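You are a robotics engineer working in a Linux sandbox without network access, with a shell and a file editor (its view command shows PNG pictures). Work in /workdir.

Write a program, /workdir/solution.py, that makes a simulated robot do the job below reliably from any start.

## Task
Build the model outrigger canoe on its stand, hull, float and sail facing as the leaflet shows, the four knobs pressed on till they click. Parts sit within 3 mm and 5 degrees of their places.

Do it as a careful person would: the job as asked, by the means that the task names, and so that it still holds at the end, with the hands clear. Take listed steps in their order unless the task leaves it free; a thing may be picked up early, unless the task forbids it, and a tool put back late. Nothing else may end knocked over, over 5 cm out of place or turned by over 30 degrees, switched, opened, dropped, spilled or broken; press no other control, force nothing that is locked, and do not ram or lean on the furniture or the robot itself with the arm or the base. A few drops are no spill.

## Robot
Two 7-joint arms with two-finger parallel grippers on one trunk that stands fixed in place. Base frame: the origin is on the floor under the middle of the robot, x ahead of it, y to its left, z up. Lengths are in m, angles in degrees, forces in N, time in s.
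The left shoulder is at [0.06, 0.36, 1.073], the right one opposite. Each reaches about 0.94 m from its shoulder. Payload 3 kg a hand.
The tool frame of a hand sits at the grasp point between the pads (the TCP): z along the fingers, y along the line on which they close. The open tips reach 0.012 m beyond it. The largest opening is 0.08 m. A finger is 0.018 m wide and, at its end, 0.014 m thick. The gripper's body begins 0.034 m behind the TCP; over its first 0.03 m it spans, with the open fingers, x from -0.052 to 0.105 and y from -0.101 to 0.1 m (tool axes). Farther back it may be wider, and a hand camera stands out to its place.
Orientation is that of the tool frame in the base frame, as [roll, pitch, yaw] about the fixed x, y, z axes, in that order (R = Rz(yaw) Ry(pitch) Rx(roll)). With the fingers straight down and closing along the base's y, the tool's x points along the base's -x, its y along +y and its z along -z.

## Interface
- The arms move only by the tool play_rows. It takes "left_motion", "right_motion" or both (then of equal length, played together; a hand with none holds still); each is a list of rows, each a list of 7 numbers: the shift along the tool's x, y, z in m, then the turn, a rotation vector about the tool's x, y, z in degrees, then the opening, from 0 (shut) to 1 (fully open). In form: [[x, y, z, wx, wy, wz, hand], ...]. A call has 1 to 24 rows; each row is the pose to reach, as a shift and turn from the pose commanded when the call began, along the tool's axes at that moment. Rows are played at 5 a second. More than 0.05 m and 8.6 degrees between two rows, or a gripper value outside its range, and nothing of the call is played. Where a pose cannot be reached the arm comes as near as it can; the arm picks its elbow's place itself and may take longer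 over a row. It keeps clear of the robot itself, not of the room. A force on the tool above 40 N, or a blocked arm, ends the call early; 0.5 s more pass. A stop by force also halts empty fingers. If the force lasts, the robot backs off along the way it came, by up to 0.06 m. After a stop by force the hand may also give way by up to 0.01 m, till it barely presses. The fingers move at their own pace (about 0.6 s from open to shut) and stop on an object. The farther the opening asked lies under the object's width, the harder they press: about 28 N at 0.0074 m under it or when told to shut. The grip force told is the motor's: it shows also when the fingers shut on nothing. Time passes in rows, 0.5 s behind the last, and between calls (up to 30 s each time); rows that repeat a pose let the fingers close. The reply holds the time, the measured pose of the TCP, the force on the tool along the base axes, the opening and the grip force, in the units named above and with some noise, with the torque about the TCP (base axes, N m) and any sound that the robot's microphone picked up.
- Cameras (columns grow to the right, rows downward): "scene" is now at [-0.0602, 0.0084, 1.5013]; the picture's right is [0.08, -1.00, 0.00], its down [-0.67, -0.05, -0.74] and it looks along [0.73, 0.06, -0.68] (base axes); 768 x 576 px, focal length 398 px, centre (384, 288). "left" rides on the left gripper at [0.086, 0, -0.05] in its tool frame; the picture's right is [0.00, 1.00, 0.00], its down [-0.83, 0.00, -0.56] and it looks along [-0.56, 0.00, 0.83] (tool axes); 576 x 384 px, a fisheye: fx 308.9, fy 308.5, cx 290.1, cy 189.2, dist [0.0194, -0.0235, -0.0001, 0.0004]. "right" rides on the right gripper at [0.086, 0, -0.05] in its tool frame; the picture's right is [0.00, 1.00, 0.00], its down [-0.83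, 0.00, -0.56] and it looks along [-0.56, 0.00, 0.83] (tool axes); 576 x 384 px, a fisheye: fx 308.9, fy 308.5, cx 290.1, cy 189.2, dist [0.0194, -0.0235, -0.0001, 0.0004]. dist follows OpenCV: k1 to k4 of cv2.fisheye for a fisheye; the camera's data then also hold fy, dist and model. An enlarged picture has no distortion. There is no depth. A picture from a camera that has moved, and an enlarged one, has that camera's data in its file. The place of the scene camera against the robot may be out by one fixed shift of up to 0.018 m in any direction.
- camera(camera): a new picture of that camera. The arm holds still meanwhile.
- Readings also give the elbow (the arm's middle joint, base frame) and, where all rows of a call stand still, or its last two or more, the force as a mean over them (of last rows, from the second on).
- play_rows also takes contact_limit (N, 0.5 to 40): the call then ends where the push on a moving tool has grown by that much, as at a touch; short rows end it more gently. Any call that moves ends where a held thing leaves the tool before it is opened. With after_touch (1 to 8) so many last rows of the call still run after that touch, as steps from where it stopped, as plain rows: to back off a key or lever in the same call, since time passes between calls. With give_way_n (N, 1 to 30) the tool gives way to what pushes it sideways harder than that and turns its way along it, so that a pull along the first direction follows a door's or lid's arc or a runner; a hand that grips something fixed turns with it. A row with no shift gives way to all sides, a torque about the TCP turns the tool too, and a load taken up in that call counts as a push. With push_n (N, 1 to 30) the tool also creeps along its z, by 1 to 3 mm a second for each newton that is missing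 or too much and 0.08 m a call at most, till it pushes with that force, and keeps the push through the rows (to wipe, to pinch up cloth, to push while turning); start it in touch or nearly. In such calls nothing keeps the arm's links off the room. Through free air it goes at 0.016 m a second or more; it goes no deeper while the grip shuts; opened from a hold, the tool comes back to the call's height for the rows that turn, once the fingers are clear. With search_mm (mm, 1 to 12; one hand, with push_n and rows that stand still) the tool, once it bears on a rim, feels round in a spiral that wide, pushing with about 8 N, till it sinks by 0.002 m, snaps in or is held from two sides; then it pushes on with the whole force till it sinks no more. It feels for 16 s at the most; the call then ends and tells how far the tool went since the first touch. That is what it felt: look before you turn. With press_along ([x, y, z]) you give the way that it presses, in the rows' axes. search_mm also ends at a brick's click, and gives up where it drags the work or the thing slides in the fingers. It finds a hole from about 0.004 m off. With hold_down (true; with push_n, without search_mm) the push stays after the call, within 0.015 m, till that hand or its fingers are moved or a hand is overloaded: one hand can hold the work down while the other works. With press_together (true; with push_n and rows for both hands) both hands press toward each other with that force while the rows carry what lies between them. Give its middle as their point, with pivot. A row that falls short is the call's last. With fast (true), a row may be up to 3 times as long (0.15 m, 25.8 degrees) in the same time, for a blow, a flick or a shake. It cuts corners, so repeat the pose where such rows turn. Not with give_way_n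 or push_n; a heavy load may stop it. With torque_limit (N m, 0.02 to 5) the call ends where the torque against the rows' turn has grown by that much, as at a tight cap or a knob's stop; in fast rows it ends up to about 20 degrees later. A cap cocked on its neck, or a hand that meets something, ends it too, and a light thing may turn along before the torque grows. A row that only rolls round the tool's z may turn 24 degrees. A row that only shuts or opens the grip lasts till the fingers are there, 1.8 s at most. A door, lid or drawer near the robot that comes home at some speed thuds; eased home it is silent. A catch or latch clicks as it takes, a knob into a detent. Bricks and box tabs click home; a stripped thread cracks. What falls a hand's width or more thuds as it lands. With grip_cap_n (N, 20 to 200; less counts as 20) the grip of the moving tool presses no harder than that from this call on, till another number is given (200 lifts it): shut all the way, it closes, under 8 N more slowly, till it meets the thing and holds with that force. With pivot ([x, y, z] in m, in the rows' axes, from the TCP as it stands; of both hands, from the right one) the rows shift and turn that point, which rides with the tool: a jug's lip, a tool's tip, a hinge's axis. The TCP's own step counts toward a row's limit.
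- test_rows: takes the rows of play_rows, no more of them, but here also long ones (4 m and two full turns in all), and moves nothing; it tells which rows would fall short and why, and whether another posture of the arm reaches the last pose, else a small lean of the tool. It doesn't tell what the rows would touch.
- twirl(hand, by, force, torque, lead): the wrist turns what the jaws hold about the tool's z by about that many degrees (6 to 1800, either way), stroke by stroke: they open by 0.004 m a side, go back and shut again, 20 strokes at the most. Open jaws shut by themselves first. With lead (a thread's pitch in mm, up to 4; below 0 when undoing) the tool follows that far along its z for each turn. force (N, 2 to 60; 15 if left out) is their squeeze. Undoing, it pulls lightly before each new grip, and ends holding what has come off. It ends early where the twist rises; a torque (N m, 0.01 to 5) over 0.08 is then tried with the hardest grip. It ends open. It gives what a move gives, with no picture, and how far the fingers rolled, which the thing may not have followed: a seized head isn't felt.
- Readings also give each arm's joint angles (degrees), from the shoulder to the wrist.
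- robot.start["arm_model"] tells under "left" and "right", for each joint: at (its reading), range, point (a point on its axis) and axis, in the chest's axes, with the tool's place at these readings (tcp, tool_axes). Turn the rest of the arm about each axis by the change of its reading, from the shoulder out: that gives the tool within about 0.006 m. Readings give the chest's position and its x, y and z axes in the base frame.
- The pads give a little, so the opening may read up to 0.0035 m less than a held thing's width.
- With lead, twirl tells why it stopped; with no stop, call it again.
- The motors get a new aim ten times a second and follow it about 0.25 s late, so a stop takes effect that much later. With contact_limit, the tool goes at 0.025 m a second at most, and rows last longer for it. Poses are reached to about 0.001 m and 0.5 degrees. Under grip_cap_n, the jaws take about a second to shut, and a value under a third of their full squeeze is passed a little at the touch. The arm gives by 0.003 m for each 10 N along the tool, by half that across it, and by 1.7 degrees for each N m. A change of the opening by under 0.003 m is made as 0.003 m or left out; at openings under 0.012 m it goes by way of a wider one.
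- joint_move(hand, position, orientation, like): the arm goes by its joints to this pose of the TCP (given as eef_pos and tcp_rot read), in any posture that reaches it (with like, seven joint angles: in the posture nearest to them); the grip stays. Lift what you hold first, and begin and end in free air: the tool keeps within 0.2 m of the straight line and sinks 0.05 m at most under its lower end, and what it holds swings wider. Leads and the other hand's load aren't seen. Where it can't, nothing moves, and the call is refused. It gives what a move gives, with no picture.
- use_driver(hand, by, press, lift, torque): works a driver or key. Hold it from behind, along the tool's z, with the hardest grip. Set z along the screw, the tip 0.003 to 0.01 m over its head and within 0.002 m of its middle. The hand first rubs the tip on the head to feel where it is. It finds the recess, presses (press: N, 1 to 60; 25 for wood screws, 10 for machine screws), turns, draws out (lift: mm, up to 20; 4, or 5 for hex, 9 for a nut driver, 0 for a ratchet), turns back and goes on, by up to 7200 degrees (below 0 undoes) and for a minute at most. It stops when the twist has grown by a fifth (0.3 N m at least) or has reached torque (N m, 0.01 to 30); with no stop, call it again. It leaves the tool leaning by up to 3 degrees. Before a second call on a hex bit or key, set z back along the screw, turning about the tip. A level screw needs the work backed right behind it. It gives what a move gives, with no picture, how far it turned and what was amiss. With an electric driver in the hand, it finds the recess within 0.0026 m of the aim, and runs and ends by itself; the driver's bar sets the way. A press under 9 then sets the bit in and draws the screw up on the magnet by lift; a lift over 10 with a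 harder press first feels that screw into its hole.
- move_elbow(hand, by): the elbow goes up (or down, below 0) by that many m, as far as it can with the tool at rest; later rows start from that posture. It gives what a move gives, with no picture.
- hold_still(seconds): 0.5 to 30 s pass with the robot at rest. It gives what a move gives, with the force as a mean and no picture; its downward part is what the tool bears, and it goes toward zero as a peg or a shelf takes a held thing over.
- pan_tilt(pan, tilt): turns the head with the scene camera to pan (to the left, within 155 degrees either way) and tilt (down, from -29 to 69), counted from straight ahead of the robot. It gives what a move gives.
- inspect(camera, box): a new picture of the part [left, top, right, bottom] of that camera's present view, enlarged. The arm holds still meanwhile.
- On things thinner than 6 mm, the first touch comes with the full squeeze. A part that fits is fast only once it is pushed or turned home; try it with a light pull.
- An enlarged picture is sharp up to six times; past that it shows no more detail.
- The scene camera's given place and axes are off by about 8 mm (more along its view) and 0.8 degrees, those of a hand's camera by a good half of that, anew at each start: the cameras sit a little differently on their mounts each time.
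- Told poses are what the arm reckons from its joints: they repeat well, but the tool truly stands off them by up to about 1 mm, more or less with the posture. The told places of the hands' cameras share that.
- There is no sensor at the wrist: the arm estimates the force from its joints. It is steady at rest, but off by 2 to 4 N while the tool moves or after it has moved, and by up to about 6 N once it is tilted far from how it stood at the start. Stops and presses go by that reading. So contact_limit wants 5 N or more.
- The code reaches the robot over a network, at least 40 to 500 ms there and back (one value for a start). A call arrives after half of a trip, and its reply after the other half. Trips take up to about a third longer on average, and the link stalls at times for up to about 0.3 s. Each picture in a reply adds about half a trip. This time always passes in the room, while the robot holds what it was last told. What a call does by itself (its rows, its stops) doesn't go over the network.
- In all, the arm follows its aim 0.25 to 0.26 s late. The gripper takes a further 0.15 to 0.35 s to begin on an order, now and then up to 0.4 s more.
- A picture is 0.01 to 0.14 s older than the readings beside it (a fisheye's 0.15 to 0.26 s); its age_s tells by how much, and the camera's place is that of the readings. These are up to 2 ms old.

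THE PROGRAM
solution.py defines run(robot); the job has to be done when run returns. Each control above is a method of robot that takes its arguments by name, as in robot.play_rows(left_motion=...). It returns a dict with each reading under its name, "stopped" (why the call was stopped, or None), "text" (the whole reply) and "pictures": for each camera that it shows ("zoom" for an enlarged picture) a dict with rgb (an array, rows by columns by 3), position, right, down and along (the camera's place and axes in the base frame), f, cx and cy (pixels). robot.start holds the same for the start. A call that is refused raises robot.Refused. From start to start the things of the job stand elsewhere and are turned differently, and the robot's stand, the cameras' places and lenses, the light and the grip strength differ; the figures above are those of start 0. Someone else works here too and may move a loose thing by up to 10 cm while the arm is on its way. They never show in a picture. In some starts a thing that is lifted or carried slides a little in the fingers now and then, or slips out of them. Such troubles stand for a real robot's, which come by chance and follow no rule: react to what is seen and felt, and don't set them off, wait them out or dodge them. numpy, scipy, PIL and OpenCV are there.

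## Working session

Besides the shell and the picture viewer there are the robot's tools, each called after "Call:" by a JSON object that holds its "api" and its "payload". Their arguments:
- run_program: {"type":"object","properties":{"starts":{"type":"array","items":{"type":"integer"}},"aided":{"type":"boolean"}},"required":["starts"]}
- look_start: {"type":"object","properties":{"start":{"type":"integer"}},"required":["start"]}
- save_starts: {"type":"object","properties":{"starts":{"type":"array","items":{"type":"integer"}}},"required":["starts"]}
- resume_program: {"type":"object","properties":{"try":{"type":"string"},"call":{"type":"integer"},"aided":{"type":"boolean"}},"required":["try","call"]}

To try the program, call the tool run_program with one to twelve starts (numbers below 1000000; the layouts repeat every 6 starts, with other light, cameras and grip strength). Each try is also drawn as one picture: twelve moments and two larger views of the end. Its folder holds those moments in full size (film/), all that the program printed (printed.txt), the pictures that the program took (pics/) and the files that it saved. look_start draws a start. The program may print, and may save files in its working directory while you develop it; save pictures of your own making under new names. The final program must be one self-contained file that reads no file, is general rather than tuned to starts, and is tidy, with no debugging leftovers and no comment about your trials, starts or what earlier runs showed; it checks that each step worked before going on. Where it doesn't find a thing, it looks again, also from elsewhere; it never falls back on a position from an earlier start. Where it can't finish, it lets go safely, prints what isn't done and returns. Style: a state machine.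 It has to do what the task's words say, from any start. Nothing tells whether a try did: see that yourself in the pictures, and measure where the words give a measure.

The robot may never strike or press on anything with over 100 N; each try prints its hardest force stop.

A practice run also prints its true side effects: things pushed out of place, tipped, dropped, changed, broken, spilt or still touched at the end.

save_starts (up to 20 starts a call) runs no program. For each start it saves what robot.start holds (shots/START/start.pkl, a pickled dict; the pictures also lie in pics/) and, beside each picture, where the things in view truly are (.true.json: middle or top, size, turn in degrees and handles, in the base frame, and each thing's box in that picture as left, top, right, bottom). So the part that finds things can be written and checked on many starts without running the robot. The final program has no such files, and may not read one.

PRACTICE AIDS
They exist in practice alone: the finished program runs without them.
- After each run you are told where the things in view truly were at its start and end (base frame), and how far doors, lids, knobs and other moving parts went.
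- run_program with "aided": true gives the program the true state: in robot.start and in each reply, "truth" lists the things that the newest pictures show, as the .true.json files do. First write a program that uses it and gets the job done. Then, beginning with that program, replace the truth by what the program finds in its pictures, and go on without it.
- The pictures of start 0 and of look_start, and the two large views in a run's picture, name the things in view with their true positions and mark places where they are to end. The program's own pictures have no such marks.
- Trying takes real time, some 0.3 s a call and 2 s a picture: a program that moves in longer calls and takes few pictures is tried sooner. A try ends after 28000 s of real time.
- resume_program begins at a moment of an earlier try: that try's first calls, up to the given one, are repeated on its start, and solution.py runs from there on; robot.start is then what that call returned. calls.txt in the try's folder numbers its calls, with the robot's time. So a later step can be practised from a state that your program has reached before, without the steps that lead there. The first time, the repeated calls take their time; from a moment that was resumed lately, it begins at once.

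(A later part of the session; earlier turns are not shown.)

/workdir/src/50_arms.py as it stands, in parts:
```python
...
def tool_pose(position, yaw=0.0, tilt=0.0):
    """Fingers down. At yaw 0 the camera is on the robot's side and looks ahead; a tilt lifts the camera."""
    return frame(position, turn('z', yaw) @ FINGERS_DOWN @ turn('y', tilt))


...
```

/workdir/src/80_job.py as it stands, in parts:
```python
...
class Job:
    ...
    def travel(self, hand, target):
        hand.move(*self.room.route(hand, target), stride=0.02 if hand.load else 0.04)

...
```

```bash
cd /workdir && cat src/50_arms.py src/60_room.py
```

```text
# ---------------------------------------------------------------- the arms

FINGERS_DOWN = np.diag([-1.0, 1.0, -1.0])
FULL_OPENING = 0.08


class Trouble(Exception):
    """Something didn't go as planned; the state machine decides what follows."""


class Bumped(Trouble):
    pass


class Dropped(Trouble):
    pass


class Lost(Trouble):
    pass


def tool_pose(position, yaw=0.0, tilt=0.0):
    """Fingers down. At yaw 0 the camera is on the robot's side and looks ahead; a tilt lifts the camera."""
    return frame(position, turn('z', yaw) @ FINGERS_DOWN @ turn('y', tilt))


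def heading(poses):
    """The turn of a tool about the vertical, in radians."""
    upright = poses[..., :3, :3] @ FINGERS_DOWN
    return np.arctan2(upright[..., 1, 0] - upright[..., 0, 1], upright[..., 0, 0] + upright[..., 1, 1])


class Arm:
    """Kinematics of one arm, for many postures at once."""

    def __init__(self, start, side):
        model, chest = start['arm_model'][side], frame(start['chest position'], np.array(start['chest axes']).T)
        self.home, self.limits = np.radians(model['at']), np.radians(model['range'])
        self.limits[3, 0] = max(self.limits[3, 0], 28 * DEG)
        self.points, self.axes = carry(chest, model['point']), unit(np.array(model['axis']) @ chest[:3, :3].T)
        self.tool = chest @ frame(model['tcp'], Rotation.from_matrix(np.array(model['tool_axes']).T).as_matrix())

    def forward(self, joints):
        """Tool poses, and a point on each joint's axis with its direction."""
        poses, points, axes = np.tile(np.eye(4), (len(joints), 1, 1)), [], []
        for point, axis, angles in zip(self.points, self.axes, (joints - self.home).T):
            points.append(poses[:, :3, :3] @ point + poses[:, :3, 3])
            axes.append(poses[:, :3, :3] @ axis)
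            poses[:, :3, :3] = poses[:, :3, :3] @ Rotation.from_rotvec(np.outer(angles, axis)).as_matrix()
            poses[:, :3, 3] = points[-1] - poses[:, :3, :3] @ point
        return poses @ self.tool, np.stack(points, 1), np.stack(axes, 1)

    def bearing(self, poses):
        reach = poses[..., :2, 3] - self.points[0, :2]
        return np.arctan2(reach[..., 1], reach[..., 0])

    def twist(self, poses):
        """The turn of the tool against the arm's plane, within the range of the last joint."""
        offset = heading(self.tool) - self.bearing(self.tool)
        middle = offset + np.sign(self.axes[6, 2]) * (self.limits[6].mean() - self.home[6])
        return middle + (heading(poses) - self.bearing(poses) - middle + np.pi) % (2 * np.pi) - np.pi

    def solve(self, poses):
        """Joint angles with the elbow up, and whether they reach the poses with room to spare."""
        joints = np.tile([0, 0.3, 0, 1.7, 0, self.home[5], 0.0], (len(poses), 1))
        joints[:, 0] = self.bearing(poses) * np.sign(self.axes[0, 2])
        joints[:, 6] = self.home[6] + np.sign(self.axes[6, 2]) * (self.twist(poses) - self.twist(self.tool))
        for _ in range(25):
            reached, points, axes = self.forward(joints)
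            error = np.c_[poses[:, :3, 3] - reached[:, :3, 3],
                          0.3 * rotvec(poses[:, :3, :3] @ reached[:, :3, :3].transpose(0, 2, 1))]
            slopes = np.concatenate([np.cross(axes, reached[:, None, :3, 3] - points), 0.3 * axes], 2)
            slopes[:, 2] = 0
            step = slopes @ np.linalg.solve(slopes.transpose(0, 2, 1) @ slopes + 1e-4 * np.eye(6), error[..., None])
            step = step[..., 0] / np.maximum(1, np.abs(step).max(1) / 0.4)
            joints = np.clip(joints + step, self.limits[:, 0] + 4 * DEG, self.limits[:, 1] - 4 * DEG)
        return joints, np.linalg.norm(error, axis=1) < 0.3 * MM

    def balls(self, joints):
        """Centres of balls that stand for the forearm and the wrist."""
        tools, points, axes = self.forward(joints)
        elbow, wrist = points[:, 3], points[:, 5]
        balls = [elbow + share * (wrist - elbow) for share in (0.2, 0.4, 0.6, 0.8)]
        balls += [wrist + side * 0.06 * axes[:, 5] for side in (-1, 0, 1)]
        return np.stack(balls + [tools[:, :3, 3] - back * tools[:, :3, 2] for back in (0.16, 0.23)], 1)

    def line(self, start, end, stride=0.03):
        """Poses on the straight way to the end, turning the way round that the wrist allows."""
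        yaws = [self.twist(pose) + self.bearing(pose) for pose in (start, end)]
        leans = [frame(pose[:3, 3], turn('z', -yaw / DEG) @ pose[:3, :3]) for pose, yaw in zip((start, end), yaws)]
        distance, angle = apart(*leans)
        count = int(max(distance / stride, (angle + abs(yaws[1] - yaws[0]) / DEG) / 7.5)) + 1
        poses = []
        for share in np.arange(1, count + 1) / count:
            lean = between(*leans, share)
            poses.append(frame(lean[:3, 3], turn('z', np.interp(share, (0, 1), yaws) / DEG) @ lean[:3, :3]))
        return poses


class Hand:
    """One arm with its gripper and camera."""

    def __init__(self, robot, side, readings):
        self.robot, self.side, self.readings = robot, side, readings
        self.arm, self.mount = Arm(robot.start, side), CAMERA_MOUNT
        self.lens = robot.start['pictures'][side]
        self.opening, self.load = min(self.width, FULL_OPENING), None

    @property
    def pose(self):
        rotation = Rotation.from_euler('xyz', self.readings[self.side + '_tcp_rot'], degrees=True)
        return frame(self.readings[self.side + '_eef_pos'], rotation.as_matrix())

    @property
    def width(self):
        return self.readings[self.side + '_grip_width']

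    @property
    def joints(self):
        return np.radians(self.readings[self.side + '_joint angles'])

    @property
    def force(self):
        return np.array(self.readings[self.side + '_ft_force'])

    def call(self, name, **arguments):
        try:
            reply = getattr(self.robot, name)(**arguments)
        except self.robot.Refused as refusal:
            raise Trouble(f'{name} was refused: {refusal}')
        self.readings.update(reply)
        if self.load:
            self.load.thing.pose = self.pose @ self.load.in_tool
        return reply

    def play(self, poses, **options):
        """One call of rows through the poses; it returns the reply."""
        back = inverse(self.pose)
        rows = [[*map(float, difference(back @ pose, np.eye(4)) * [1, 1, 1, 1 / DEG, 1 / DEG, 1 / DEG]),
                 float(self.opening / FULL_OPENING)] for pose in poses]
        reply = self.call('play_rows', **{self.side + '_motion': rows}, **options)
        if self.load and self.width < self.load.width - 5 * MM:
            raise Dropped(f'the {self.load.thing.kind} left the {self.side} hand')
        return reply

    def move(self, *waypoints, stride=0.03):
        """Go through the waypoints in free air."""
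        poses = [self.pose]
        for waypoint in waypoints:
            if not np.allclose(waypoint, poses[-1]):
                poses += self.arm.line(poses[-1], waypoint, stride)
        for first in range(1, len(poses), 20):
            rows = poses[first:first + 20]
            lead_in = self.arm.line(self.pose, rows[0], stride + 2 * MM)[:-1][:2]
            stopped = self.play(lead_in + rows)['stopped']
            if stopped or apart(self.pose, rows[-1])[0] > 0.012:
                raise Bumped(f'the {self.side} arm was stopped: {stopped or "it fell short"}')

    def grip(self, opening):
        self.opening = float(np.clip(opening, 0, FULL_OPENING))
        self.play([self.pose] * 2)

    def look(self, points, margin=0.08):
        """An enlarged picture of the hand's camera that takes in the points."""
        local = carry(inverse(self.pose @ self.mount), points)
        slopes = np.clip(local[:, :2] / np.maximum(local[:, 2:], 0.01), (-1.1, -1.3), (1.1, 0.85))
        middle = np.clip((slopes.min(0) + slopes.max(0)) / 2, -0.6, 0.6)
        half = max(np.abs(slopes - middle).max() + margin, 0.2)
        ends = middle + [[-half, 0], [half, 0]]
        radius = np.linalg.norm(ends, axis=1, keepdims=True) + 1e-9
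        (left, v0), (right, v1) = self.lens['f'] * ends * np.arctan(radius) / radius + (self.lens['cx'], self.lens['cy'])
        rows, columns = self.lens['rgb'].shape[:2]
        row = np.clip((v0 + v1) / 2, 10, rows - 10)
        box = [max(left, 0), row - 10, min(right, columns), row + 10]
        picture = self.call('inspect', camera=self.side, box=[int(round(edge)) for edge in box])['pictures']['zoom']
        return View(picture, self.pose @ self.mount, [(gripper_cover(self.width), self.pose)])

    def calibrate(self):
        """Find how the camera sits on its mount, from the edges of the fingers at two openings."""
        sightings, spread = [], spread_of(4, 0.35, lever=-CAMERA_MOUNT[:3, 3])
        for opening in (FULL_OPENING, 0.02):
            self.grip(opening)
            shape = finger_edges(self.width)
            view = self.look(carry(self.pose, shape.lines[:, :3]), margin=0.15)
            view.pose, view.covers = CAMERA_MOUNT, []
            sightings.append((view, shape))
        fits = [refine(sightings, locate(*sighting, np.eye(4), spread, []).pose, np.eye(4), spread, [])
                for sighting in sightings]
        fit = max(fits, key=lambda fit: fit.quality)
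        if fit.quality < 0.65:
            raise Trouble(f'the {self.side} camera does not show the fingers clearly')
        self.mount = inverse(fit.pose) @ CAMERA_MOUNT


# -------------------------------------------- the leaflet, the room and plans

@dataclass(eq=False)
class Step:
    """A part's place on its base, and how far it slides into that place."""
    name: str
    kind: str
    base: str
    place: tuple
    depth: float

    def goal(self, bases, twist=0.0):
        x, y, z, yaw = self.place
        pose = bases[self.base] @ flat(x * MM, y * MM, z * MM, yaw)
        if self.kind == 'boom':
            near, far = (carry(bases[kind], np.array([x, 0, z]) * MM) for kind in ('float', 'hull'))
            along = unit(far - near)
            across = unit(np.cross(pose[:3, 2], along))
            pose = frame((near + far) / 2, np.c_[along, across, np.cross(along, across)])
        return pose @ flat(0, 0, 0, twist)


ENDS = (('bow', 1), ('stern', -1))
STEPS = [Step('hull', 'hull', 'stand', (0, HULL_Y, PLATE, 0), 7 * MM),
         Step('float', 'float', 'stand', (0, FLOAT_Y, PLATE, 0), 7 * MM),
         *(Step(f'{end} cover', 'cover', 'hull', (side * (PEG_X + 26), 0, DECK, 90 - 90 * side), 11 * MM)
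           for end, side in ENDS),
         *(Step(f'{end} seat', 'seat', 'hull', (side * SEAT_X, 0, DECK - 10.5, 0), 10.5 * MM) for end, side in ENDS),
         *(Step(f'{end} boom', 'boom', 'hull', (side * PIN_X, -48, DECK, 90), 18 * MM) for end, side in ENDS),
         *(Step(f'{end} knob of the {base}', 'knob', base, (side * PIN_X, 0, DECK + 10, 0), 8 * MM)
           for base in ('hull', 'float') for end, side in ENDS),
         Step('sail', 'sail', 'hull', (STEP_X, 0, DECK - 25, 0), 25 * MM)]
KIT = dict(stand=1, hull=1, leaflet=1, holder=1, sail=1, float=1, cover=2, seat=2, boom=2, knob=4)
TWISTS = dict(seat=(0, 180), boom=(0, 180), knob=range(0, 360, 30))

# Where the tool point goes in a part's frame (mm), the tool's yaw there, the width it grips and how poor that is.
GRIPS = dict(
    stand=[((0, FLOAT_Y, 29.3), yaw, 33, 0) for yaw in (0, 180)],
    hull=[((x, 0, 38), yaw, 48, abs(x) / 10) for x in (0, -15, 15) for yaw in (0, 180)],
    float=[((x, 0, 24), yaw, 24, abs(x) / 30) for x in (0, -15, 15, 28, -78, -88) for yaw in (0, 180)],
    cover=[((40, 0, 34), 0, 8, 0), ((40, 0, 34), 180, 8, 4), ((-39, 0, 13.5), 0, 41, 3), ((-39, 0, 13.5), 180, 41, 3)],
    seat=[((0, 0, 24), yaw, 48, 0) for yaw in (0, 180)] + [((0, 0, 20), yaw, 22, 2) for yaw in (90, 270)],
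    boom=[((x, 0, 13.5), yaw, 14, abs(x) / 25) for x in range(-60, 61, 12) for yaw in (0, 180)],
    knob=[((0, 0, 13.5), yaw, 16, 0) for yaw in range(0, 360, 30)],
    sail=[((0, 0, 216), yaw, 12, 0) for yaw in range(0, 360, 30)])
TILTS = (0, 8, -8, 16, -16, 24, -24, 32, 40)
SPARE_TO_GRIP, SPARE_TO_RELEASE = 12 * MM, 7 * MM


def grip_in_part(point, yaw, tilt):
    """A tilted tool keeps the fingertips' lowest corner as high as an upright one does."""
    pose = tool_pose(np.array(point) * MM, yaw, tilt)
    rise = 12 * (np.cos(tilt * DEG) - 1) + 9 * abs(np.sin(tilt * DEG))
    return shifted(pose, np.r_[-6 * pose[:2, 2], rise] * MM)


def gripper_boxes(opening):
    """Rows of (low corner, high corner, room to leave) in the tool frame."""
    gap = opening / MM / 2
    boxes = [(-25, -102, -46, 25, 102, -34, 3), (-32, -102, -100, 32, 102, -45, 3), (-53, -19, -90, -25, 19, -43, 3),
             (68, -17, -80, 106, 17, -39, 3), (25, -17, -100, 70, 17, -52, 3), (-48, -48, -160, 48, 48, -100, 5)]
    for side in (-1, 1):
        for x, near, far, low, high, room in ((9, 0, 14.5, -6, 12, 0.7), (10.5, 8, 22, -15, -6, 1), (12, 3, 27, -34, -15, 2)):
            y = sorted((side * (gap + near), side * (gap + far)))
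            boxes.append((-x, y[0], low, x, y[1], high, room))
    return np.array(boxes) * MM


@dataclass(eq=False)
class Thing:
    kind: str
    pose: np.ndarray
    step: Step = None

    @property
    def shape(self):
        return SHAPES[self.kind]

    @property
    def middle(self):
        return carry(self.pose, self.shape.middle)

    @property
    def corners(self):
        return carry(self.pose, self.shape.corners)

    @property
    def cloud(self):
        return carry(self.pose, self.shape.cloud)


@dataclass
class Load:
    thing: Thing
    in_tool: np.ndarray
    width: float


@dataclass
class Plan:
    """Which hand takes a thing how, and which of the offered goals it serves."""
    hand: Hand
    grip: np.ndarray
    width: float
    goal: int
    cost: float


class Room:
    """The table with the things on it, and the room that they leave for the arms."""

    def __init__(self):
        self.things = []
        self.height, self.front, self.right, self.left = 0.74, None, -np.inf, None

    def all(self, kind):
        return [thing for thing in self.things if thing.kind == kind]

    def the(self, kind):
        if not self.all(kind):
            raise Lost(f'the {kind} is not in sight')
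        return self.all(kind)[0]

    def others(self, *things):
        return [thing for thing in self.things if thing not in things]

    def scene(self, *but):
        return [(thing.shape, thing.pose) for thing in self.others(*but)]

    def shift(self, thing, pose):
        """Give a thing a new pose; what is built on it goes along."""
        change = pose @ inverse(thing.pose)
        for other in self.others(thing):
            if other.step and (other.step.base == thing.kind or thing.kind == 'stand'):
                other.pose = change @ other.pose
        thing.pose = pose

    def room_for(self, poses, boxes, points):
        """Per pose: the distance of these boxes from the table, the wall and the points, less the room to leave."""
        corners = np.stack([boxes[:, index] for index in itertools.product((0, 3), (1, 4), (2, 5))], 1)
        rooms = []
        for pose in poses:
            placed = carry(pose, corners)
            low, high = placed.min((0, 1)) - 0.02, placed.max((0, 1)) + 0.02
            local = carry(inverse(pose), points[np.all((points > low) & (points < high), 1)])[:, None]
            gaps = np.maximum(np.maximum(boxes[:, :3] - local, local - boxes[:, 3:6]), 0)
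            distance = np.minimum(np.sqrt(np.einsum('pbi,pbi->pb', gaps, gaps).min(0, initial=0.02 ** 2)),
                                  np.minimum(placed[..., 2].min(1) - self.height, low[1] - self.right))
            rooms.append(distance - boxes[:, 6])
        return np.array(rooms)

    def arm_fits(self, hand, poses, points):
        joints, reached = hand.arm.solve(np.array(poses))
        tall = points[points[:, 2] > self.height + 0.06]
        if not reached.all() or not len(tall):
            return reached.all()
        return cKDTree(tall).query(hand.arm.balls(joints), distance_upper_bound=0.1)[0].min() > 0.068

    def approach(self, hand, pose, opening, points, height):
        """What it costs to come straight down on this pose; None where the arm can't."""
        poses = [raised(pose, rise) for rise in np.linspace(0, height, 4)]
        room = self.room_for(poses, gripper_boxes(opening), points)
        if room.min() < 0 or not self.arm_fits(hand, poses, points):
            return None
        return 2 * max(0, 1 - room[:, :6].min() / (8 * MM))

    def plan(self, hands, thing, goals, around=None, around_goal=None, depth=0.0):
        """The best way to take a thing and bring it to one of the goals (None: just to take it)."""
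        around = self.things if around is None else around
        here = np.concatenate([other.cloud for other in around])
        there = np.concatenate([other.cloud for other in around_goal or around if other is not thing])
        grips = [(grip_in_part(point, yaw, tilt), width * MM, cost + abs(tilt) / 10)
                 for point, yaw, width, cost in GRIPS[thing.kind] for tilt in TILTS]
        options, tools = [], np.array([grip[0] for grip in grips])
        for hand in hands:
            picks, can_pick = hand.arm.solve(thing.pose @ tools)
            usable = np.flatnonzero(can_pick)
            for number, goal in enumerate(goals if len(usable) else []):
                places, can_place = hand.arm.solve((thing.pose if goal is None else goal) @ tools[usable])
                strain = (np.abs(picks[usable, 6]) + np.abs(places[:, 6])) / 4 + (places[:, 3] < 45 * DEG)
                options += [(grips[index][2] + extra, hand, index, number)
                            for index, extra in zip(usable[can_place], strain[can_place])]
        best, taking = None, {}
        for cost, hand, index, number in sorted(options, key=lambda option: option[0]):
            if best and cost >= best.cost:
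                break
            grip, width, _ = grips[index]
            if (hand, index) not in taking:
                taking[hand, index] = self.approach(hand, thing.pose @ grip, width + SPARE_TO_GRIP, here, 0.045)
            extras = [taking[hand, index]]
            if extras[0] is not None and goals[number] is not None:
                extras.append(self.approach(hand, goals[number] @ grip, width + SPARE_TO_RELEASE, there, depth + 0.03))
            if None not in extras and (best is None or cost + sum(extras) < best.cost):
                best = Plan(hand, grip, width, number, cost + sum(extras))
        return best

    def route(self, hand, target):
        """Waypoints to the target: up, across as low as there is room, and down."""
        start, load = hand.pose, hand.load
        points = np.concatenate([np.zeros((0, 3))] + [thing.cloud for thing in self.others(load and load.thing)])
        boxes = gripper_boxes(hand.width)

        def rooms(poses):
            room = self.room_for(poses, boxes, points).min(1)
            if load:
                box = np.r_[load.thing.shape.low, load.thing.shape.high, 0][None]
                room = np.minimum(room, self.room_for(np.array(poses) @ load.in_tool, box, points)[:, 0])
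            return room

        ends = (start, target)
        for height in max(start[2, 3], target[2, 3]) + np.r_[0:0.12:0.015, 0.12:0.36:0.04]:
            tops = [raised(end, height - end[2, 3]) for end in ends]
            climbs = [pose for end, top in zip(ends, tops) for pose in hand.arm.line(end, top, 0.015)[:-1]]
            if climbs and self.room_for(climbs, boxes, points).min() < -1.5 * MM:
                continue
            wanted = min(0.012, rooms(tops).min() - MM) if height > self.height + 0.12 else 0.008
            for pulls in ((0, 0), (0.08, 0), (0, 0.08), (0.08, 0.08), (0.18, 0.18)):
                backs = [shifted(top, (-pull, 0, 0)) for top, pull in zip(tops, pulls)]
                ways = [tops[0], *backs, tops[1]]
                poses = [pose for a, b in zip(ways, ways[1:]) for pose in hand.arm.line(a, b, 0.02)]
                if wanted > 0 and rooms(poses).min() >= wanted and self.arm_fits(hand, poses[2:], points):
                    return ways + [target]
        raise Trouble(f'there is no free way for the {hand.side} hand')
```

```bash
cd /workdir && cat src/70_sight.py src/80_job.py dev/hooks.py dev/build.py dev/lib.py; cat /tmp/a.py
```

```text
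# ------------------------------------------------------------ finding things

ROUGH = dict(stand=(5, 2), hull=(5, 2), float=(6, 2), leaflet=(12, 3), sail=(4, 4))


def sight(view, thing, spread, scene):
    fit = locate(view, thing.shape, thing.pose, spread, scene)
    fit.colour = colour_match(view, thing.shape, fit.pose, scene)
    return fit


def convincing(fit):
    return fit.quality > 0.5 and fit.colour > 0.4 and fit.quality + fit.colour > 1.2


def on_table(kind, mm=None, degrees=None):
    """How far a thing that stands on the table may be off after a rough look."""
    mm, degrees = ROUGH.get(kind, (4, 5)) if mm is None else (mm, degrees)
    lean = 1.5 if kind == 'sail' else 0.3
    return spread_of([mm, mm, 1.5], [lean, lean, degrees])


def search(room, view, kind):
    """The best match in the view for one more thing of this kind, or None."""
    shape, scene = SHAPES[kind], room.scene()
    taken = cKDTree(np.concatenate([[(9, 9, 9)]] + [thing.cloud for thing in room.things]))

    def allowed(poses):
        middles = poses[:, :3, :3] @ shape.middle + poses[:, :3, 3]
        usable = (middles[:, 0] > room.front) & (middles[:, 1] > room.right) & (middles[:, 1] < room.left)
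        if kind == 'leaflet':
            return usable & (poses[:, 0, 1] > 0.8) & (middles[:, 0] < 1.3)
        if room.all('leaflet'):
            local = carry(inverse(room.the('leaflet').pose), middles)
            usable &= (local[:, 1] < -0.1) | (np.abs(local[:, 0]) > 0.22)
        return usable & (middles[:, 0] < 1.08) & (taken.query(middles, distance_upper_bound=0.02)[0] > 0.012)

    if kind == 'sail':
        poses = [holder.pose @ flat(0, 0, 7.5 * MM, yaw) for holder in room.all('holder') for yaw in (0, 90, 180, 270)]
    else:
        poses = spot(view, shape, [flat(0, 0, room.height)], scene, allowed)
    if kind in ('stand', 'hull'):
        poses += [pose @ flat(0, 0, 0, 180) for pose in poses[:1]]
    spread = on_table(kind) if kind == 'sail' else on_table(kind, 3 + 30 * shape.radius, 5)
    fits = [sight(view, Thing(kind, pose), spread, scene) for pose in poses]
    fits = [fit for fit in fits if convincing(fit) or (kind == 'leaflet' and fit.colour > 0.4)]
    return max(fits, key=merit, default=None)


def merit(fit):
    return fit.quality + fit.colour + 0.1 * np.log(fit.points + 1)


def measure_table(room, views):
    """The edges of the table top. The wall stands at its right edge."""
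    points = []
    for view in views:
        top = view.colours['table'] & (view.silhouette(view.covers) == 0)
        top = cv2.morphologyEx(top.astype(np.uint8), cv2.MORPH_OPEN, np.ones((9, 9)))
        _, labels, sizes, _ = cv2.connectedComponentsWithStats(top)
        if len(sizes) < 2:
            raise Lost('the table is not in sight')
        pixels = np.argwhere(labels == 1 + sizes[1:, cv2.CC_STAT_AREA].argmax())[::5, ::-1]
        points.append(view.onto_height(pixels, room.height))
    points = np.concatenate(points)
    points = points[points[:, 0] < 1.0]
    room.front, room.right = np.percentile(points[:, :2], 0.2, axis=0)
    room.left = np.percentile(points[:, 1], 99.8)


# --------------------------------------------------------- the state machine

REST = dict(left=(0.42, 0.42, 1.05), right=(0.42, -0.33, 1.05))
LOOKOUTS = [dict(left=(0.47, 0.27, 1.12), right=(0.45, -0.2, 1.12)),
            dict(left=(0.62, 0.36, 1.1), right=(0.58, -0.08, 1.1)),
            dict(left=(0.6, 0.12, 1.1), right=(0.56, -0.34, 1.1))]
HALVES = dict(left=(-0.12, 0.62), right=(-0.52, 0.25))
HOVER = 4 * MM


def say(*words):
    print(*words, flush=True)


class Job:
    """Each state is a method that returns the next state."""

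    def __init__(self, robot):
        readings = dict(robot.start)
        self.hands = {side: Hand(robot, side, readings) for side in ('left', 'right')}
        self.room = Room()
        self.stand_home = self.work_place = None
        self.hand = self.thing = self.step = self.plan = self.goals = None

    def run(self):
        state = self.calibrate
        while state:
            try:
                state = state()
            except Trouble as trouble:
                say('trouble:', trouble)
                state = None

    # ---- helpers

    def travel(self, hand, target):
        hand.move(*self.room.route(hand, target), stride=0.02 if hand.load else 0.04)

    def rest(self, hand):
        if not hand.load and apart(hand.pose, tool_pose(REST[hand.side]))[0] > 0.02:
            self.travel(hand, tool_pose(REST[hand.side]))

    def other(self, hand):
        return self.hands['left' if hand.side == 'right' else 'right']

    def find(self, view, thing, spread):
        """Update a thing's pose from the view; it has to be about where it is expected."""
        fit = sight(view, thing, spread, self.room.scene(thing))
        if not convincing(fit):
            raise Lost(f'the {thing.kind} is not where it was')
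        self.room.shift(thing, fit.pose)
        return fit

    def bases(self):
        return {kind: self.room.the(kind).pose for kind in ('stand', 'hull', 'float')}

    def goal(self):
        return self.step.goal(self.bases(), TWISTS.get(self.step.kind, (0,))[self.plan.goal])

    def canoe(self, stand, steps):
        """The canoe as it will be after these steps, on a stand at this pose."""
        bases = dict(stand=stand)
        for step in STEPS[:2]:
            bases[step.kind] = step.goal(bases)
        return [Thing('stand', stand)] + [Thing(step.kind, step.goal(bases), step) for step in steps]

    def grasp(self, thing, make_plan):
        """Look at the thing from close by and grip it; the plan is made anew for the pose that is seen."""
        plan = make_plan()
        for _ in range(3):
            hand = plan.hand
            self.rest(self.other(hand))
            hand.opening = plan.width + SPARE_TO_GRIP
            self.travel(hand, raised(thing.pose @ plan.grip, 0.045))
            self.find(hand.look(thing.corners, 0.15), thing, on_table(thing.kind))
            plan = make_plan()
            distance, angle = apart(raised(thing.pose @ plan.grip, 0.045), hand.pose)
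            if plan.hand is hand and distance < 0.02 and angle < 20:
                break
        else:
            raise Trouble(f'no grip on the {thing.kind} holds up at a closer look')
        hand.opening = plan.width + SPARE_TO_GRIP
        hand.move(raised(thing.pose @ plan.grip, 0.025))
        self.find(hand.look(thing.corners, 0.12), thing, on_table(thing.kind, 1, 1))
        hand.move(raised(thing.pose @ plan.grip, 0.012), stride=0.012)
        hand.move(thing.pose @ plan.grip, stride=0.006)
        seen = inverse(hand.pose) @ thing.pose
        hand.grip(0)
        if abs(hand.width - plan.width + 1 * MM) > 2.5 * MM:
            raise Lost(f'the fingers shut on {hand.width / MM:.0f} mm, not on the {thing.kind}')
        in_tool = inverse(plan.grip)
        in_tool[[0, 2], 3] = seen[[0, 2], 3]
        hand.load = Load(thing, in_tool, hand.width)
        return plan

    def release(self, hand):
        hand.load, width = None, hand.width
        hand.grip(width + SPARE_TO_RELEASE + MM)

    def find_load(self, view, hand, slack=1.0):
        """Update how the load lies in the fingers: it slides along the pads and swings between them."""
        thing, axes = hand.load.thing, hand.pose[:3, :3]
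        lever = thing.pose[:3, 3] - hand.pose[:3, 3]
        fits = []
        for mm, degrees in (((slack, 0.4, slack), (0.6, 1.5 * slack, 1)), ((5, 0.7, 5), (2, 10, 3))):
            fits.append(sight(view, thing, spread_of(mm, degrees, axes, lever), self.room.scene(thing)))
            if fits[0].quality > 0.7:
                break
        fit = max(fits, key=lambda fit: fit.quality + fit.colour)
        if not convincing(fit):
            raise Lost(f'the {thing.kind} is not seen in the fingers')
        thing.pose, hand.load.in_tool = fit.pose, inverse(hand.pose) @ fit.pose

    def look_at_joint(self, mm, lean=0.3):
        """One picture that shows the load and its place; returns how far the load is off that place."""
        hand, step = self.hand, self.step
        around = np.array(list(itertools.product((-1, 1), repeat=3))) * (0.035, 0.035, 0)
        joint = carry(self.goal(), (-0.026 * (step.kind == 'cover'), 0, step.depth))
        view = hand.look(np.r_[self.thing.corners, joint + around * (4 if step.base == 'stand' else 1)])
        self.find_load(view, hand)
        for kind in ('hull', 'float') if step.kind == 'boom' else (step.base,):
            self.find(view, self.room.the(kind), spread_of([mm, mm, min(mm, 1.5)], [lean, lean, mm / 2]))
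        return difference(self.thing.pose, self.goal())

    def lower_to(self, height, **options):
        """Bring the load to this height over its place. The arm is most exact at the end of a vertical move."""
        hand = self.hand
        target = raised(self.goal(), height) @ inverse(hand.load.in_tool)
        above = raised(target, max(2.5 * MM, min(hand.pose[2, 3] - target[2, 3], 8 * MM)))
        return hand.play(hand.arm.line(hand.pose, above, 0.01) + hand.arm.line(above, target, 3 * MM), **options)

    # ---- states

    def calibrate(self):
        for side, hand in self.hands.items():
            hand.move(tool_pose(LOOKOUTS[0][side]), stride=0.04)
            hand.calibrate()
        return self.survey

    def survey(self):
        """Find all things, from further lookouts where some are missing."""
        room = self.room
        for lookout in LOOKOUTS:
            views = []
            for side, hand in self.hands.items():
                hand.opening = 0.0
                self.travel(hand, tool_pose(lookout[side]))
                hand.grip(0)
                views.append(hand.look([(x, y, room.height) for x in (0.5, 1.0) for y in HALVES[side]], 0))
            if room.front is None:
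                measure_table(room, views)
            for kind, count in KIT.items():
                while len(room.all(kind)) < count:
                    fits = [fit for fit in (search(room, view, kind) for view in views) if fit]
                    if not fits:
                        break
                    room.things.append(Thing(kind, max(fits, key=merit).pose))
            if len(room.things) == sum(KIT.values()):
                break
        if self.stand_home is None:
            self.stand_home = room.the('stand').pose
        return self.choose

    def choose(self):
        done = [thing.step for thing in self.room.things]
        self.step = next((step for step in STEPS if step not in done), None)
        if self.step is None:
            return self.return_stand
        return self.make_room if self.work_place is None else self.pick

    def make_room(self):
        """The far cradle is out of reach, so the stand is to come near; what is in its way is set aside."""
        room = self.room
        self.work_place = flat(room.front + 0.1, 0.06, room.height, -92)
        return self.pick

    def pick(self):
        room, step = self.room, self.step
        hands, around_goal = list(self.hands.values()), None
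        if step.kind == 'hull' and apart(room.the('stand').pose, self.work_place)[0] > 0.03:
            hands, bases = [self.hands['right']], dict(stand=self.work_place)
            around_goal = room.others(room.the('stand')) + [Thing('stand', self.work_place)]
        else:
            bases = self.bases()
        goals = [step.goal(bases, twist) for twist in TWISTS.get(step.kind, (0,))]

        def make_plan():
            plan = room.plan(hands, self.thing, goals, None, around_goal, step.depth)
            if plan is None:
                raise Trouble(f'no grip serves the {step.name}')
            return plan

        loose = [thing for thing in room.all(step.kind) if not thing.step]
        plans = [(room.plan(hands, thing, goals, None, around_goal, step.depth), thing) for thing in loose]
        plans = [(plan.cost, index) for index, (plan, _) in enumerate(plans) if plan]
        if not plans:
            raise Trouble(f'no grip serves the {step.name}')
        self.thing = loose[min(plans)[1]]
        self.plan = self.grasp(self.thing, make_plan)
        self.hand = self.plan.hand
        self.hand.move(raised(self.hand.pose, 0.04 if step.kind == 'sail' else 0.02), stride=0.008)
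        return self.draw_stand if around_goal else self.bring

    def draw_stand(self):
        """While one hand holds the hull aside, the other slides the stand to where the hull lay."""
        room, hand, stand = self.room, self.other(self.hand), self.room.the('stand')
        aside = flat(room.front + 0.08, -0.3, room.height + 0.035, -90)
        self.travel(self.hand, aside @ inverse(self.hand.load.in_tool))

        def make_plan():
            plan = room.plan([hand], stand, [self.work_place])
            if plan is None:
                raise Trouble('no grip serves the stand')
            return plan

        self.grasp(stand, make_plan)
        target = self.work_place @ inverse(hand.load.in_tool)
        hand.move(raised(target, hand.pose[2, 3] - target[2, 3]), stride=0.01)
        self.release(hand)
        hand.move(raised(hand.pose, 0.1))
        self.find(hand.look(stand.corners), stand, on_table('stand'))
        self.rest(hand)
        return self.bring

    def bring(self):
        hand, step = self.hand, self.step
        self.travel(hand, raised(self.goal(), step.depth + 0.025) @ inverse(hand.load.in_tool))
        self.look_at_joint(2.5)
        return self.align

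    def align(self):
        for _ in range(5):
            self.lower_to(self.step.depth + HOVER)
            miss = self.look_at_joint(0.8)
            say('  miss', miss[:3] / MM, miss[3:] / DEG)
            if np.linalg.norm(miss[:2]) < 0.35 * MM and np.linalg.norm(miss[3:]) < 0.6 * DEG:
                break
        return self.enter

    def enter(self):
        self.lower_to(self.step.depth - 3.5 * MM)
        miss = self.look_at_joint(0.8, 1.5)
        say('  entered', miss[:3] / MM, miss[3:] / DEG, self.hand.force, lean_of(self.room.the(self.step.base).pose))
        return self.seat

    def seat(self):
        hand = self.hand
        goal = self.goal()
        drop = self.thing.pose[2, 3] - goal[2, 3]
        if self.step.kind == 'knob':
            reply = hand.play(hand.arm.line(hand.pose, raised(hand.pose, -drop - 0.012), 2 * MM), contact_limit=25)
            say(reply['text'])
        else:
            hand.play(hand.arm.line(hand.pose, raised(hand.pose, -drop), 3 * MM), contact_limit=6)
        say('  seated', hand.force, (self.thing.pose[2, 3] - goal[2, 3]) / MM)
        self.release(hand)
        hand.move(raised(hand.pose, 0.04), stride=0.01)
        return self.check

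    def check(self):
        thing = self.thing
        thing.pose = self.goal()
        view = self.hand.look(thing.corners, 0.3)
        self.find(view, self.room.the(self.step.base), on_table('hull', 1, 0.5))
        thing.pose = self.goal()
        self.find(view, thing, spread_of([1, 1, 2], [1, 1, 1]))
        miss = difference(thing.pose, self.goal())
        say(self.step.name, 'sits', miss[:3] / MM, miss[3:] / DEG)
        thing.step = self.step
        return self.choose

    def return_stand(self):
        for hand in self.hands.values():
            self.rest(hand)
        return None


def run(robot):
    Job(robot).run()
# ======== development hooks (not part of the final program) ========
import pickle, time, traceback
from PIL import Image
np.set_printoptions(precision=2,suppress=True,linewidth=170)
_LOG=open('log.txt','w',buffering=1); _N=dict(call=0,view=0,job=None,last=None)
def _log(*a): print(*a,file=_LOG)
def _mm(d): return (d*[1e3,1e3,1e3,1/DEG,1/DEG,1/DEG]).round(2)
_say=say
def say(*w):
    _log('SAY',*w)
    if not str(w[0]).startswith(' '): _say(*w)
_call=Hand.call
def _c(self,name,**kw):
    r=_call(self,name,**kw); _N['call']+=1
    if name!='inspect':
        m=kw.get(self.side+'_motion'); t=r['text']; extra=[l for l in t.split('\n') if not l.startswith(('left_','right_','time_s','chest','head pan','left j','right j'))]
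        _log(f"c{_N['call']} {r['time_s']} {name} {self.side[0]}",len(m) if m else '',{k:v for k,v in kw.items() if 'motion' not in k} or '',(self.pose[:3,3]*1e3).round(1),'yaw %.0f'%(heading(self.pose)/DEG),'F',self.force,'w %.1f'%(self.width*1e3),'j3 %.0f j7 %.0f ey %.2f'%(*(self.joints[[2,6]]/DEG),r[self.side+'_elbow'][1]),r['stopped'] or '',' | '.join(extra))
    return r
Hand.call=_c
def _flush():
    v=_N['last']
    if v is None: return
    _N['last']=None; im=v.rgb.copy()
    for kind,pose,scene,_ in v.fits:
        for u,w in Outline(v,SHAPES[kind],pose,scene,4).pixels: cv2.circle(im,(int(u*16),int(w*16)),8,(0,255,0),-1,cv2.LINE_AA,4)
    Image.fromarray(im).save('v%03d.jpg'%v.n,quality=88)
    pickle.dump(dict(png=cv2.imencode('.png',v.rgb)[1],f=v.f,cx=v.centre[0]+.5,cy=v.centre[1]+.5,pose=v.pose,tcp=v.tcp,width=v.width,side=v.side,things=v.things,fits=[(k,p,e) for k,p,s,e in v.fits],call=v.call),open('v%03d.pkl'%v.n,'wb'))
_look=Hand.look
def _l(self,*a,**k):
    _flush(); v=_look(self,*a,**k); _N['view']+=1; v.n=_N['view']; v.fits=[]; v.tcp=self.pose; v.width=self.width; v.side=self.side; v.call=_N['call']; _N['last']=v
    v.things=[(t.kind,t.pose,t.step and t.step.name) for t in _N['job'].room.things]; _log(f"c{_N['call']} view {v.n} {self.side} f={v.f:.0f}"); return v
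Hand.look=_l
_sight=sight
def sight(view,thing,spread,scene):
    f=_sight(view,thing,spread,scene); view.fits.append((thing.kind,f.pose,scene,(thing.pose,spread)))
    if _N['job'].state_name not in('survey',): _log(f'   fit {thing.kind} q {f.quality:.2f} c {f.colour:.2f} n {f.points:.0f} d',_mm(difference(f.pose,thing.pose)),'sd',_mm(np.sqrt(np.diag(f.spread))))
    return f
sight=sight
def _wrap(name):
    fn=getattr(Job,name)
    def w(self):
        self.state_name=name; _log(f"== {name} {self.step.name if self.step else ''} (call {_N['call']}, {time.process_time():.0f}s cpu)")
        pickle.dump(_snapshot(self),open(f"s{_N['call']:04d}_{name}.pkl",'wb'))
        r=fn(self)
        if name=='survey':
            for t in self.room.things: _log('   ',t.kind,(t.middle*1e3).round(),round(yaw_of(t.pose)),round(lean_of(t.pose)),t.step and t.step.name)
            _log('    table',self.room.height,self.room.front,self.room.right,self.room.left)
        return r
    w.__name__=name; setattr(Job,name,w)
import inspect as _insp
_src=[n for n,f in vars(Job).items() if callable(f)]
for _n in _src[_src.index('calibrate'):]: _wrap(_n)
def _snapshot(job):
    def enc(x):
        if isinstance(x,Hand): return ('H',x.side)
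        if isinstance(x,Step): return ('S',STEPS.index(x))
        if isinstance(x,Thing): return ('T',job.room.things.index(x)) if x in job.room.things else None
        if isinstance(x,Plan): return ('P',{k:enc(v) for k,v in vars(x).items()})
        if isinstance(x,Load): return ('L',{k:enc(v) for k,v in vars(x).items()})
        return ('V',x)
    return dict(things=[{k:enc(v) for k,v in vars(t).items()} for t in job.room.things],room={k:v for k,v in vars(job.room).items() if k!='things'},
        job={k:enc(v) for k,v in vars(job).items() if k not in('hands','room')},hands={s:dict(mount=enc(h.mount),opening=enc(h.opening),load=enc(h.load)) for s,h in job.hands.items()},
        start={k:v for k,v in _N['start'].items() if k in('arm_model','chest position','chest axes')},lens={s:{k:(v if k!='rgb' else np.zeros(v.shape[:2]+(0,))) for k,v in h.lens.items()} for s,h in job.hands.items()},call=_N['call'],
        readings={k:v for k,v in job.hands['left'].readings.items() if k.startswith(('left','right'))})
def _restore(job,snap):
    def dec(e):
        if e is None: return None
        t,x=e
        return job.hands[x] if t=='H' else STEPS[x] if t=='S' else job.room.things[x] if t=='T' else Plan(**{k:dec(v) for k,v in x.items()}) if t=='P' else Load(**{k:dec(v) for k,v in x.items()}) if t=='L' else x
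    vars(job.room).update(snap['room']); job.room.things=[Thing(**{k:dec(v) for k,v in t.items()}) for t in snap['things']]
    for k,v in snap['job'].items(): setattr(job,k,dec(v))
    for s,d in snap['hands'].items():
        for k,v in d.items(): setattr(job.hands[s],k,dec(v))
_RESUME=None
def run(robot):
    snap=None
    if _RESUME:
        import base64; snap=pickle.loads(base64.b64decode(_RESUME))
        robot.start.update(snap['start']); robot.start['pictures']=snap['lens']; _N['call']=snap['call']
    _N['start']=robot.start; job=_N['job']=Job(robot); job.state_name=''
    if snap:
        _restore(job,snap); job.calibrate=getattr(job,job.state_name)
    try: job.run()
    except Exception: _log(traceback.format_exc()); raise
    finally: _flush()
"""build.py [final] | [resume snapshot.pkl] [extra files]"""
import glob,sys,base64
text=''.join(open(f).read() for f in sorted(glob.glob('/workdir/src/*.py'))).rstrip()+'\n'
args=sys.argv[1:]
if args[:1]!=['final']:
    text+='\n\n'+open('/workdir/dev/hooks.py').read()
    for a in args:
        if a.endswith('.pkl'): text+='\n_RESUME=%r\n'%base64.b64encode(open(a,'rb').read())
        else: text+='\n\n'+open(a).read()
open('/workdir/solution.py','w').write(text); compile(text,'solution.py','exec'); print(text.count('\n'),'lines')
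import pickle, glob, os, sys, time
from PIL import Image
def _load(*names):
    for n in names:
        exec(compile(open(n).read(),n,'exec'),globals())
def load(f): return pickle.load(open(f,'rb'))
_load(*sorted(glob.glob('/workdir/src/*.py')))
np.set_printoptions(precision=3,suppress=True,linewidth=200)
def draw(view,scene,k=1,im=None,col=(0,255,0)):
    if im is None: im=cv2.resize(view.rgb,None,fx=k,fy=k,interpolation=cv2.INTER_CUBIC)
    for pr in scene:
        o=Outline(view,pr[0],pr[1],[q for q in scene if q is not pr],spacing=4)
        for u,v in (o.pixels+0.5)*k-0.5: cv2.circle(im,(int(round(u*16)),int(round(v*16))),10,col,-1,cv2.LINE_AA,4)
    return im
def grid(ims,cols,f='/workdir/pics/m.png'):
    w=max(i.shape[1] for i in ims); h=max(i.shape[0] for i in ims)
    W=np.zeros((h*((len(ims)+cols-1)//cols),w*cols,3),np.uint8)
    for k,i in enumerate(ims): W[(k//cols)*h:(k//cols)*h+i.shape[0],(k%cols)*w:(k%cols)*w+i.shape[1]]=i
    Image.fromarray(W).save(f)
def told_pose(picture):
    axes = np.column_stack([picture['right'], picture['down'], picture['along']])
    return frame(picture['position'], Rotation.from_matrix(axes).as_matrix())
def tcp_of(p):
    h='left' if p['name'][0]=='l' else 'right'; r=p['read']
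    return frame(r[h+'_eef_pos'],Rotation.from_euler('xyz',r[h+'_tcp_rot'],degrees=True).as_matrix()), r[h+'_grip_width']
NOM=frame((0.086,0,-0.0507),Rotation.from_matrix(np.c_[[0,1,0],[-.8273,0,-.5618],[-.5618,0,.8273]]).as_matrix())
def mmdeg(d): return d*[1e3,1e3,1e3,1/DEG,1/DEG,1/DEG]
import json
KIND={'canoe stand':'stand','canoe hull':'hull','outrigger float':'float','canoe sail':'sail','deck cover':'cover','canoe seat':'seat','cross boom':'boom','boom knob':'knob','mast holder':'holder','leaflet':'leaflet'}
def truth(s):
    out={}
    for f in glob.glob(f'/workdir/shots/{s}/pics/*.true.json'):
        for t in json.load(open(f))['things']:
            k=KIND.get(t['name'])
            if k and t['centre'][0]<1.12: out[(k,tuple(t['centre']))]=t
    res=[]
    for (k,c),t in out.items():
        m=SHAPES[k].middle*[1,1,0]
        p=flat(c[0],c[1],0.74,t['yaw'])@frame(-m)
        if k=='sail':
            h=[u for (kk,_),u in out.items() if kk=='holder']; p=flat(*h[0]['centre'][:2],0.7475,t['yaw']) if h else raised(p,0.0075)
        res.append((k,p))
    return res
def cover_shape_(w):
    cov=Shape(); s=w*500
    for e in(-1,1):
        cov.box((-12,12),sorted((e*(s-2),e*(s+17))),(-9,12),'x'); cov.prism([(-13,e*(s+5)),(13,e*(s+5)),(13,e*(s+30)),(-13,e*(s+30))],-36,-6,'x')
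    cov.box((-25,25),(-101,101),(-100,-32),'x'); return cov.finish()
import sys; sys.path.insert(0,'/workdir/dev')
from lib import *
room=Room(); vs=[]
for s in('left','right'):
    d=load(f'runs/009_start0/{s}_survey.pkl'); vs.append(View(d['pic'],d['pose'],[(gripper_cover(d['width']),d['tcp'])]))
measure_table(room,vs); print(room.front,room.right,room.left); t=time.time(); tr=truth(0)
for kind,count in KIT.items():
    while len(room.all(kind))<count:
        fits=[f for f in (search(room,v,kind) for v in vs) if f]
        if not fits: print('missing',kind); break
        f=max(fits,key=merit); room.things.append(Thing(kind,f.pose))
        print(kind,[(round(g.quality,2),round(g.colour,2),int(g.points)) for g in fits],min((mmdeg(difference(f.pose,q)).round(1).tolist() for k,q in tr if k==kind),key=lambda d:abs(d[0])+abs(d[1])))
print(time.time()-t); grid([draw(v,room.scene(),1.3) for v in vs],2)
```

View /workdir/pics/m.png

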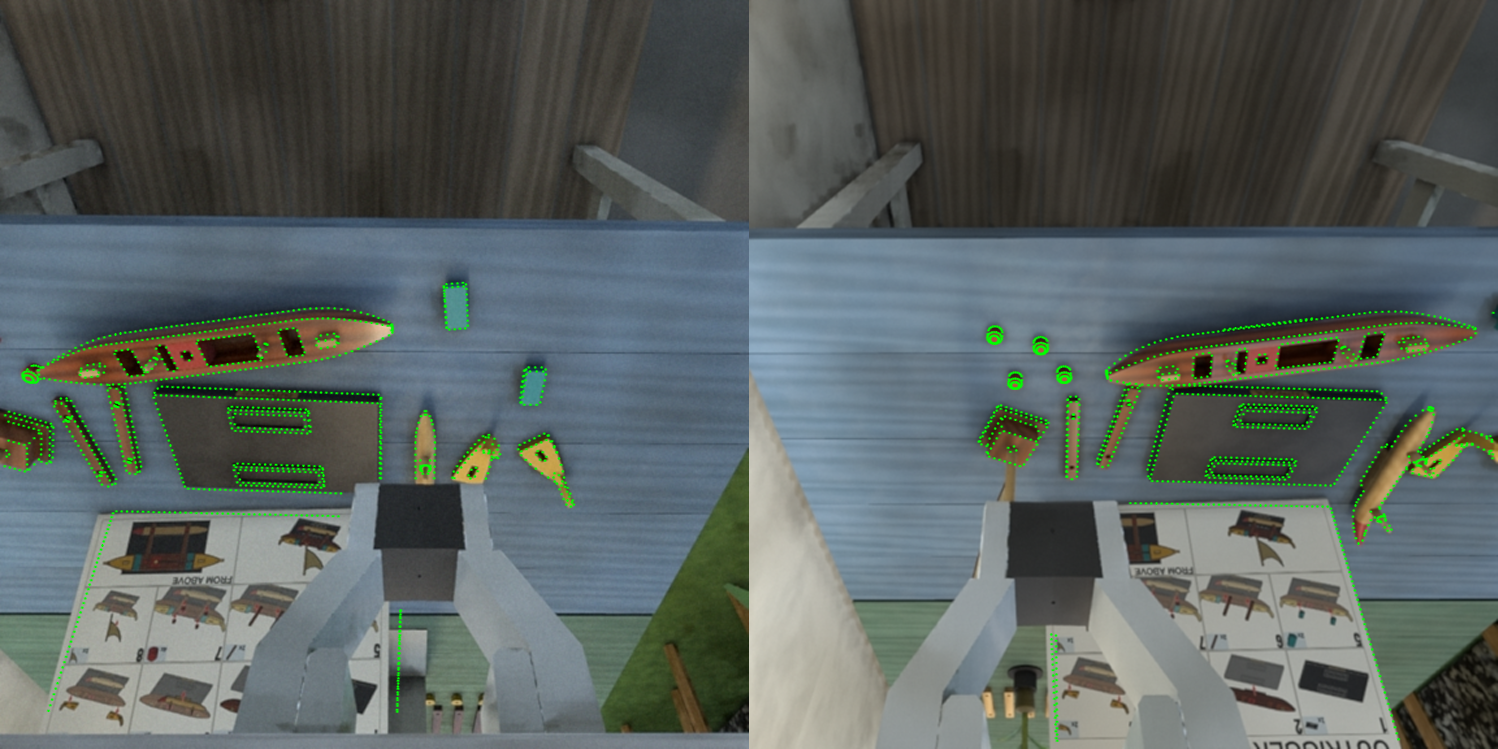

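```bash
cd /workdir && python3 - <<'E'
import re
p='src/80_job.py'; s=open(p).read()
s=s.replace("""LOOKOUTS = [dict(left=(0.47, 0.27, 1.12), right=(0.45, -0.2, 1.12)),
            dict(left=(0.62, 0.36, 1.1), right=(0.58, -0.08, 1.1)),
            dict(left=(0.6, 0.12, 1.1), right=(0.56, -0.34, 1.1))]""","""LOOKOUTS = [dict(left=(0.55, 0.29, 1.12), right=(0.53, -0.16, 1.13)),
            dict(left=(0.66, 0.42, 1.1), right=(0.62, -0.02, 1.12)),
            dict(left=(0.62, 0.12, 1.1), right=(0.6, -0.34, 1.12))]""")
s=s.replace("self.travel(hand, tool_pose(lookout[side]))","self.travel(hand, tool_pose(lookout[side], tilt=-18))")
open(p,'w').write(s)
E
python3 dev/build.py
```

```text
1503 lines
```

Call:
{"api": "run_program", "payload": {"starts": [0]}}

```text
start 0: the program ran to its end; ended at 57 s after 29 calls; force stops 0; side effects: cn hull is still touched; picture: runs/011_start0/film.png
truly, at the start (base frame, m): canoe stand middle [0.804, 0.092, 0.751], turned -93.0 degrees; canoe hull middle [0.643, 0.061, 0.772], turned -81.0 degrees; outrigger float middle [0.865, 0.28, 0.772], turned 0.0 degrees; canoe sail middle [0.852, -0.254, 0.859], turned 155.0 degrees; deck cover middle [0.826, 0.35, 0.763], turned 163.0 degrees; canoe seat middle [0.606, 0.308, 0.749], turned -85.0 degrees; cross boom middle [0.788, -0.093, 0.745], turned -10.0 degrees; deck cover middle [0.842, 0.444, 0.763], turned 35.0 degrees; canoe seat middle [0.707, 0.4, 0.749], turned -92.0 degrees; cross boom middle [0.809, -0.151, 0.745], turned 2.0 degrees; boom knob middle [0.655, -0.194, 0.747], turned 160.0 degrees; boom knob middle [0.641, -0.245, 0.747], turned 145.0 degrees; boom knob middle [0.697, -0.166, 0.747], turned 165.0 degrees; boom knob middle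 [0.706, -0.224, 0.747], turned 162.0 degrees; mast holder middle [0.796, -0.229, 0.756], turned 155.0 degrees; leaflet middle [1.037, 0.025, 0.873], turned -88.0 degrees
truly, at the end (base frame, m): canoe stand middle [0.804, 0.092, 0.751], turned -93.0 degrees; canoe hull middle [0.606, -0.299, 0.806], turned -90.0 degrees; outrigger float middle [0.865, 0.28, 0.772], turned 0.0 degrees; canoe sail middle [0.852, -0.254, 0.859], turned 155.0 degrees; deck cover middle [0.826, 0.35, 0.763], turned 163.0 degrees; canoe seat middle [0.606, 0.308, 0.749], turned -85.0 degrees; cross boom middle [0.788, -0.093, 0.745], turned -10.0 degrees; deck cover middle [0.842, 0.444, 0.763], turned 35.0 degrees; canoe seat middle [0.707, 0.4, 0.749], turned -92.0 degrees; cross boom middle [0.809, -0.151, 0.745], turned 2.0 degrees; boom knob middle [0.655, -0.194, 0.747], turned 160.0 degrees; boom knob middle [0.641, -0.245, 0.747], turned 145.0 degrees; boom knob middle [0.697, -0.166, 0.747], turned 165.0 degrees; boom knob middle [0.706, -0.224, 0.747], turned 162.0 degrees; mast holder middle [0.796, -0.229, 0.756], turned 155.0 degrees; leaflet middle [1.037, 0.025, 0.873], turned -88.0 degrees
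trouble: the stand is not where it was
```

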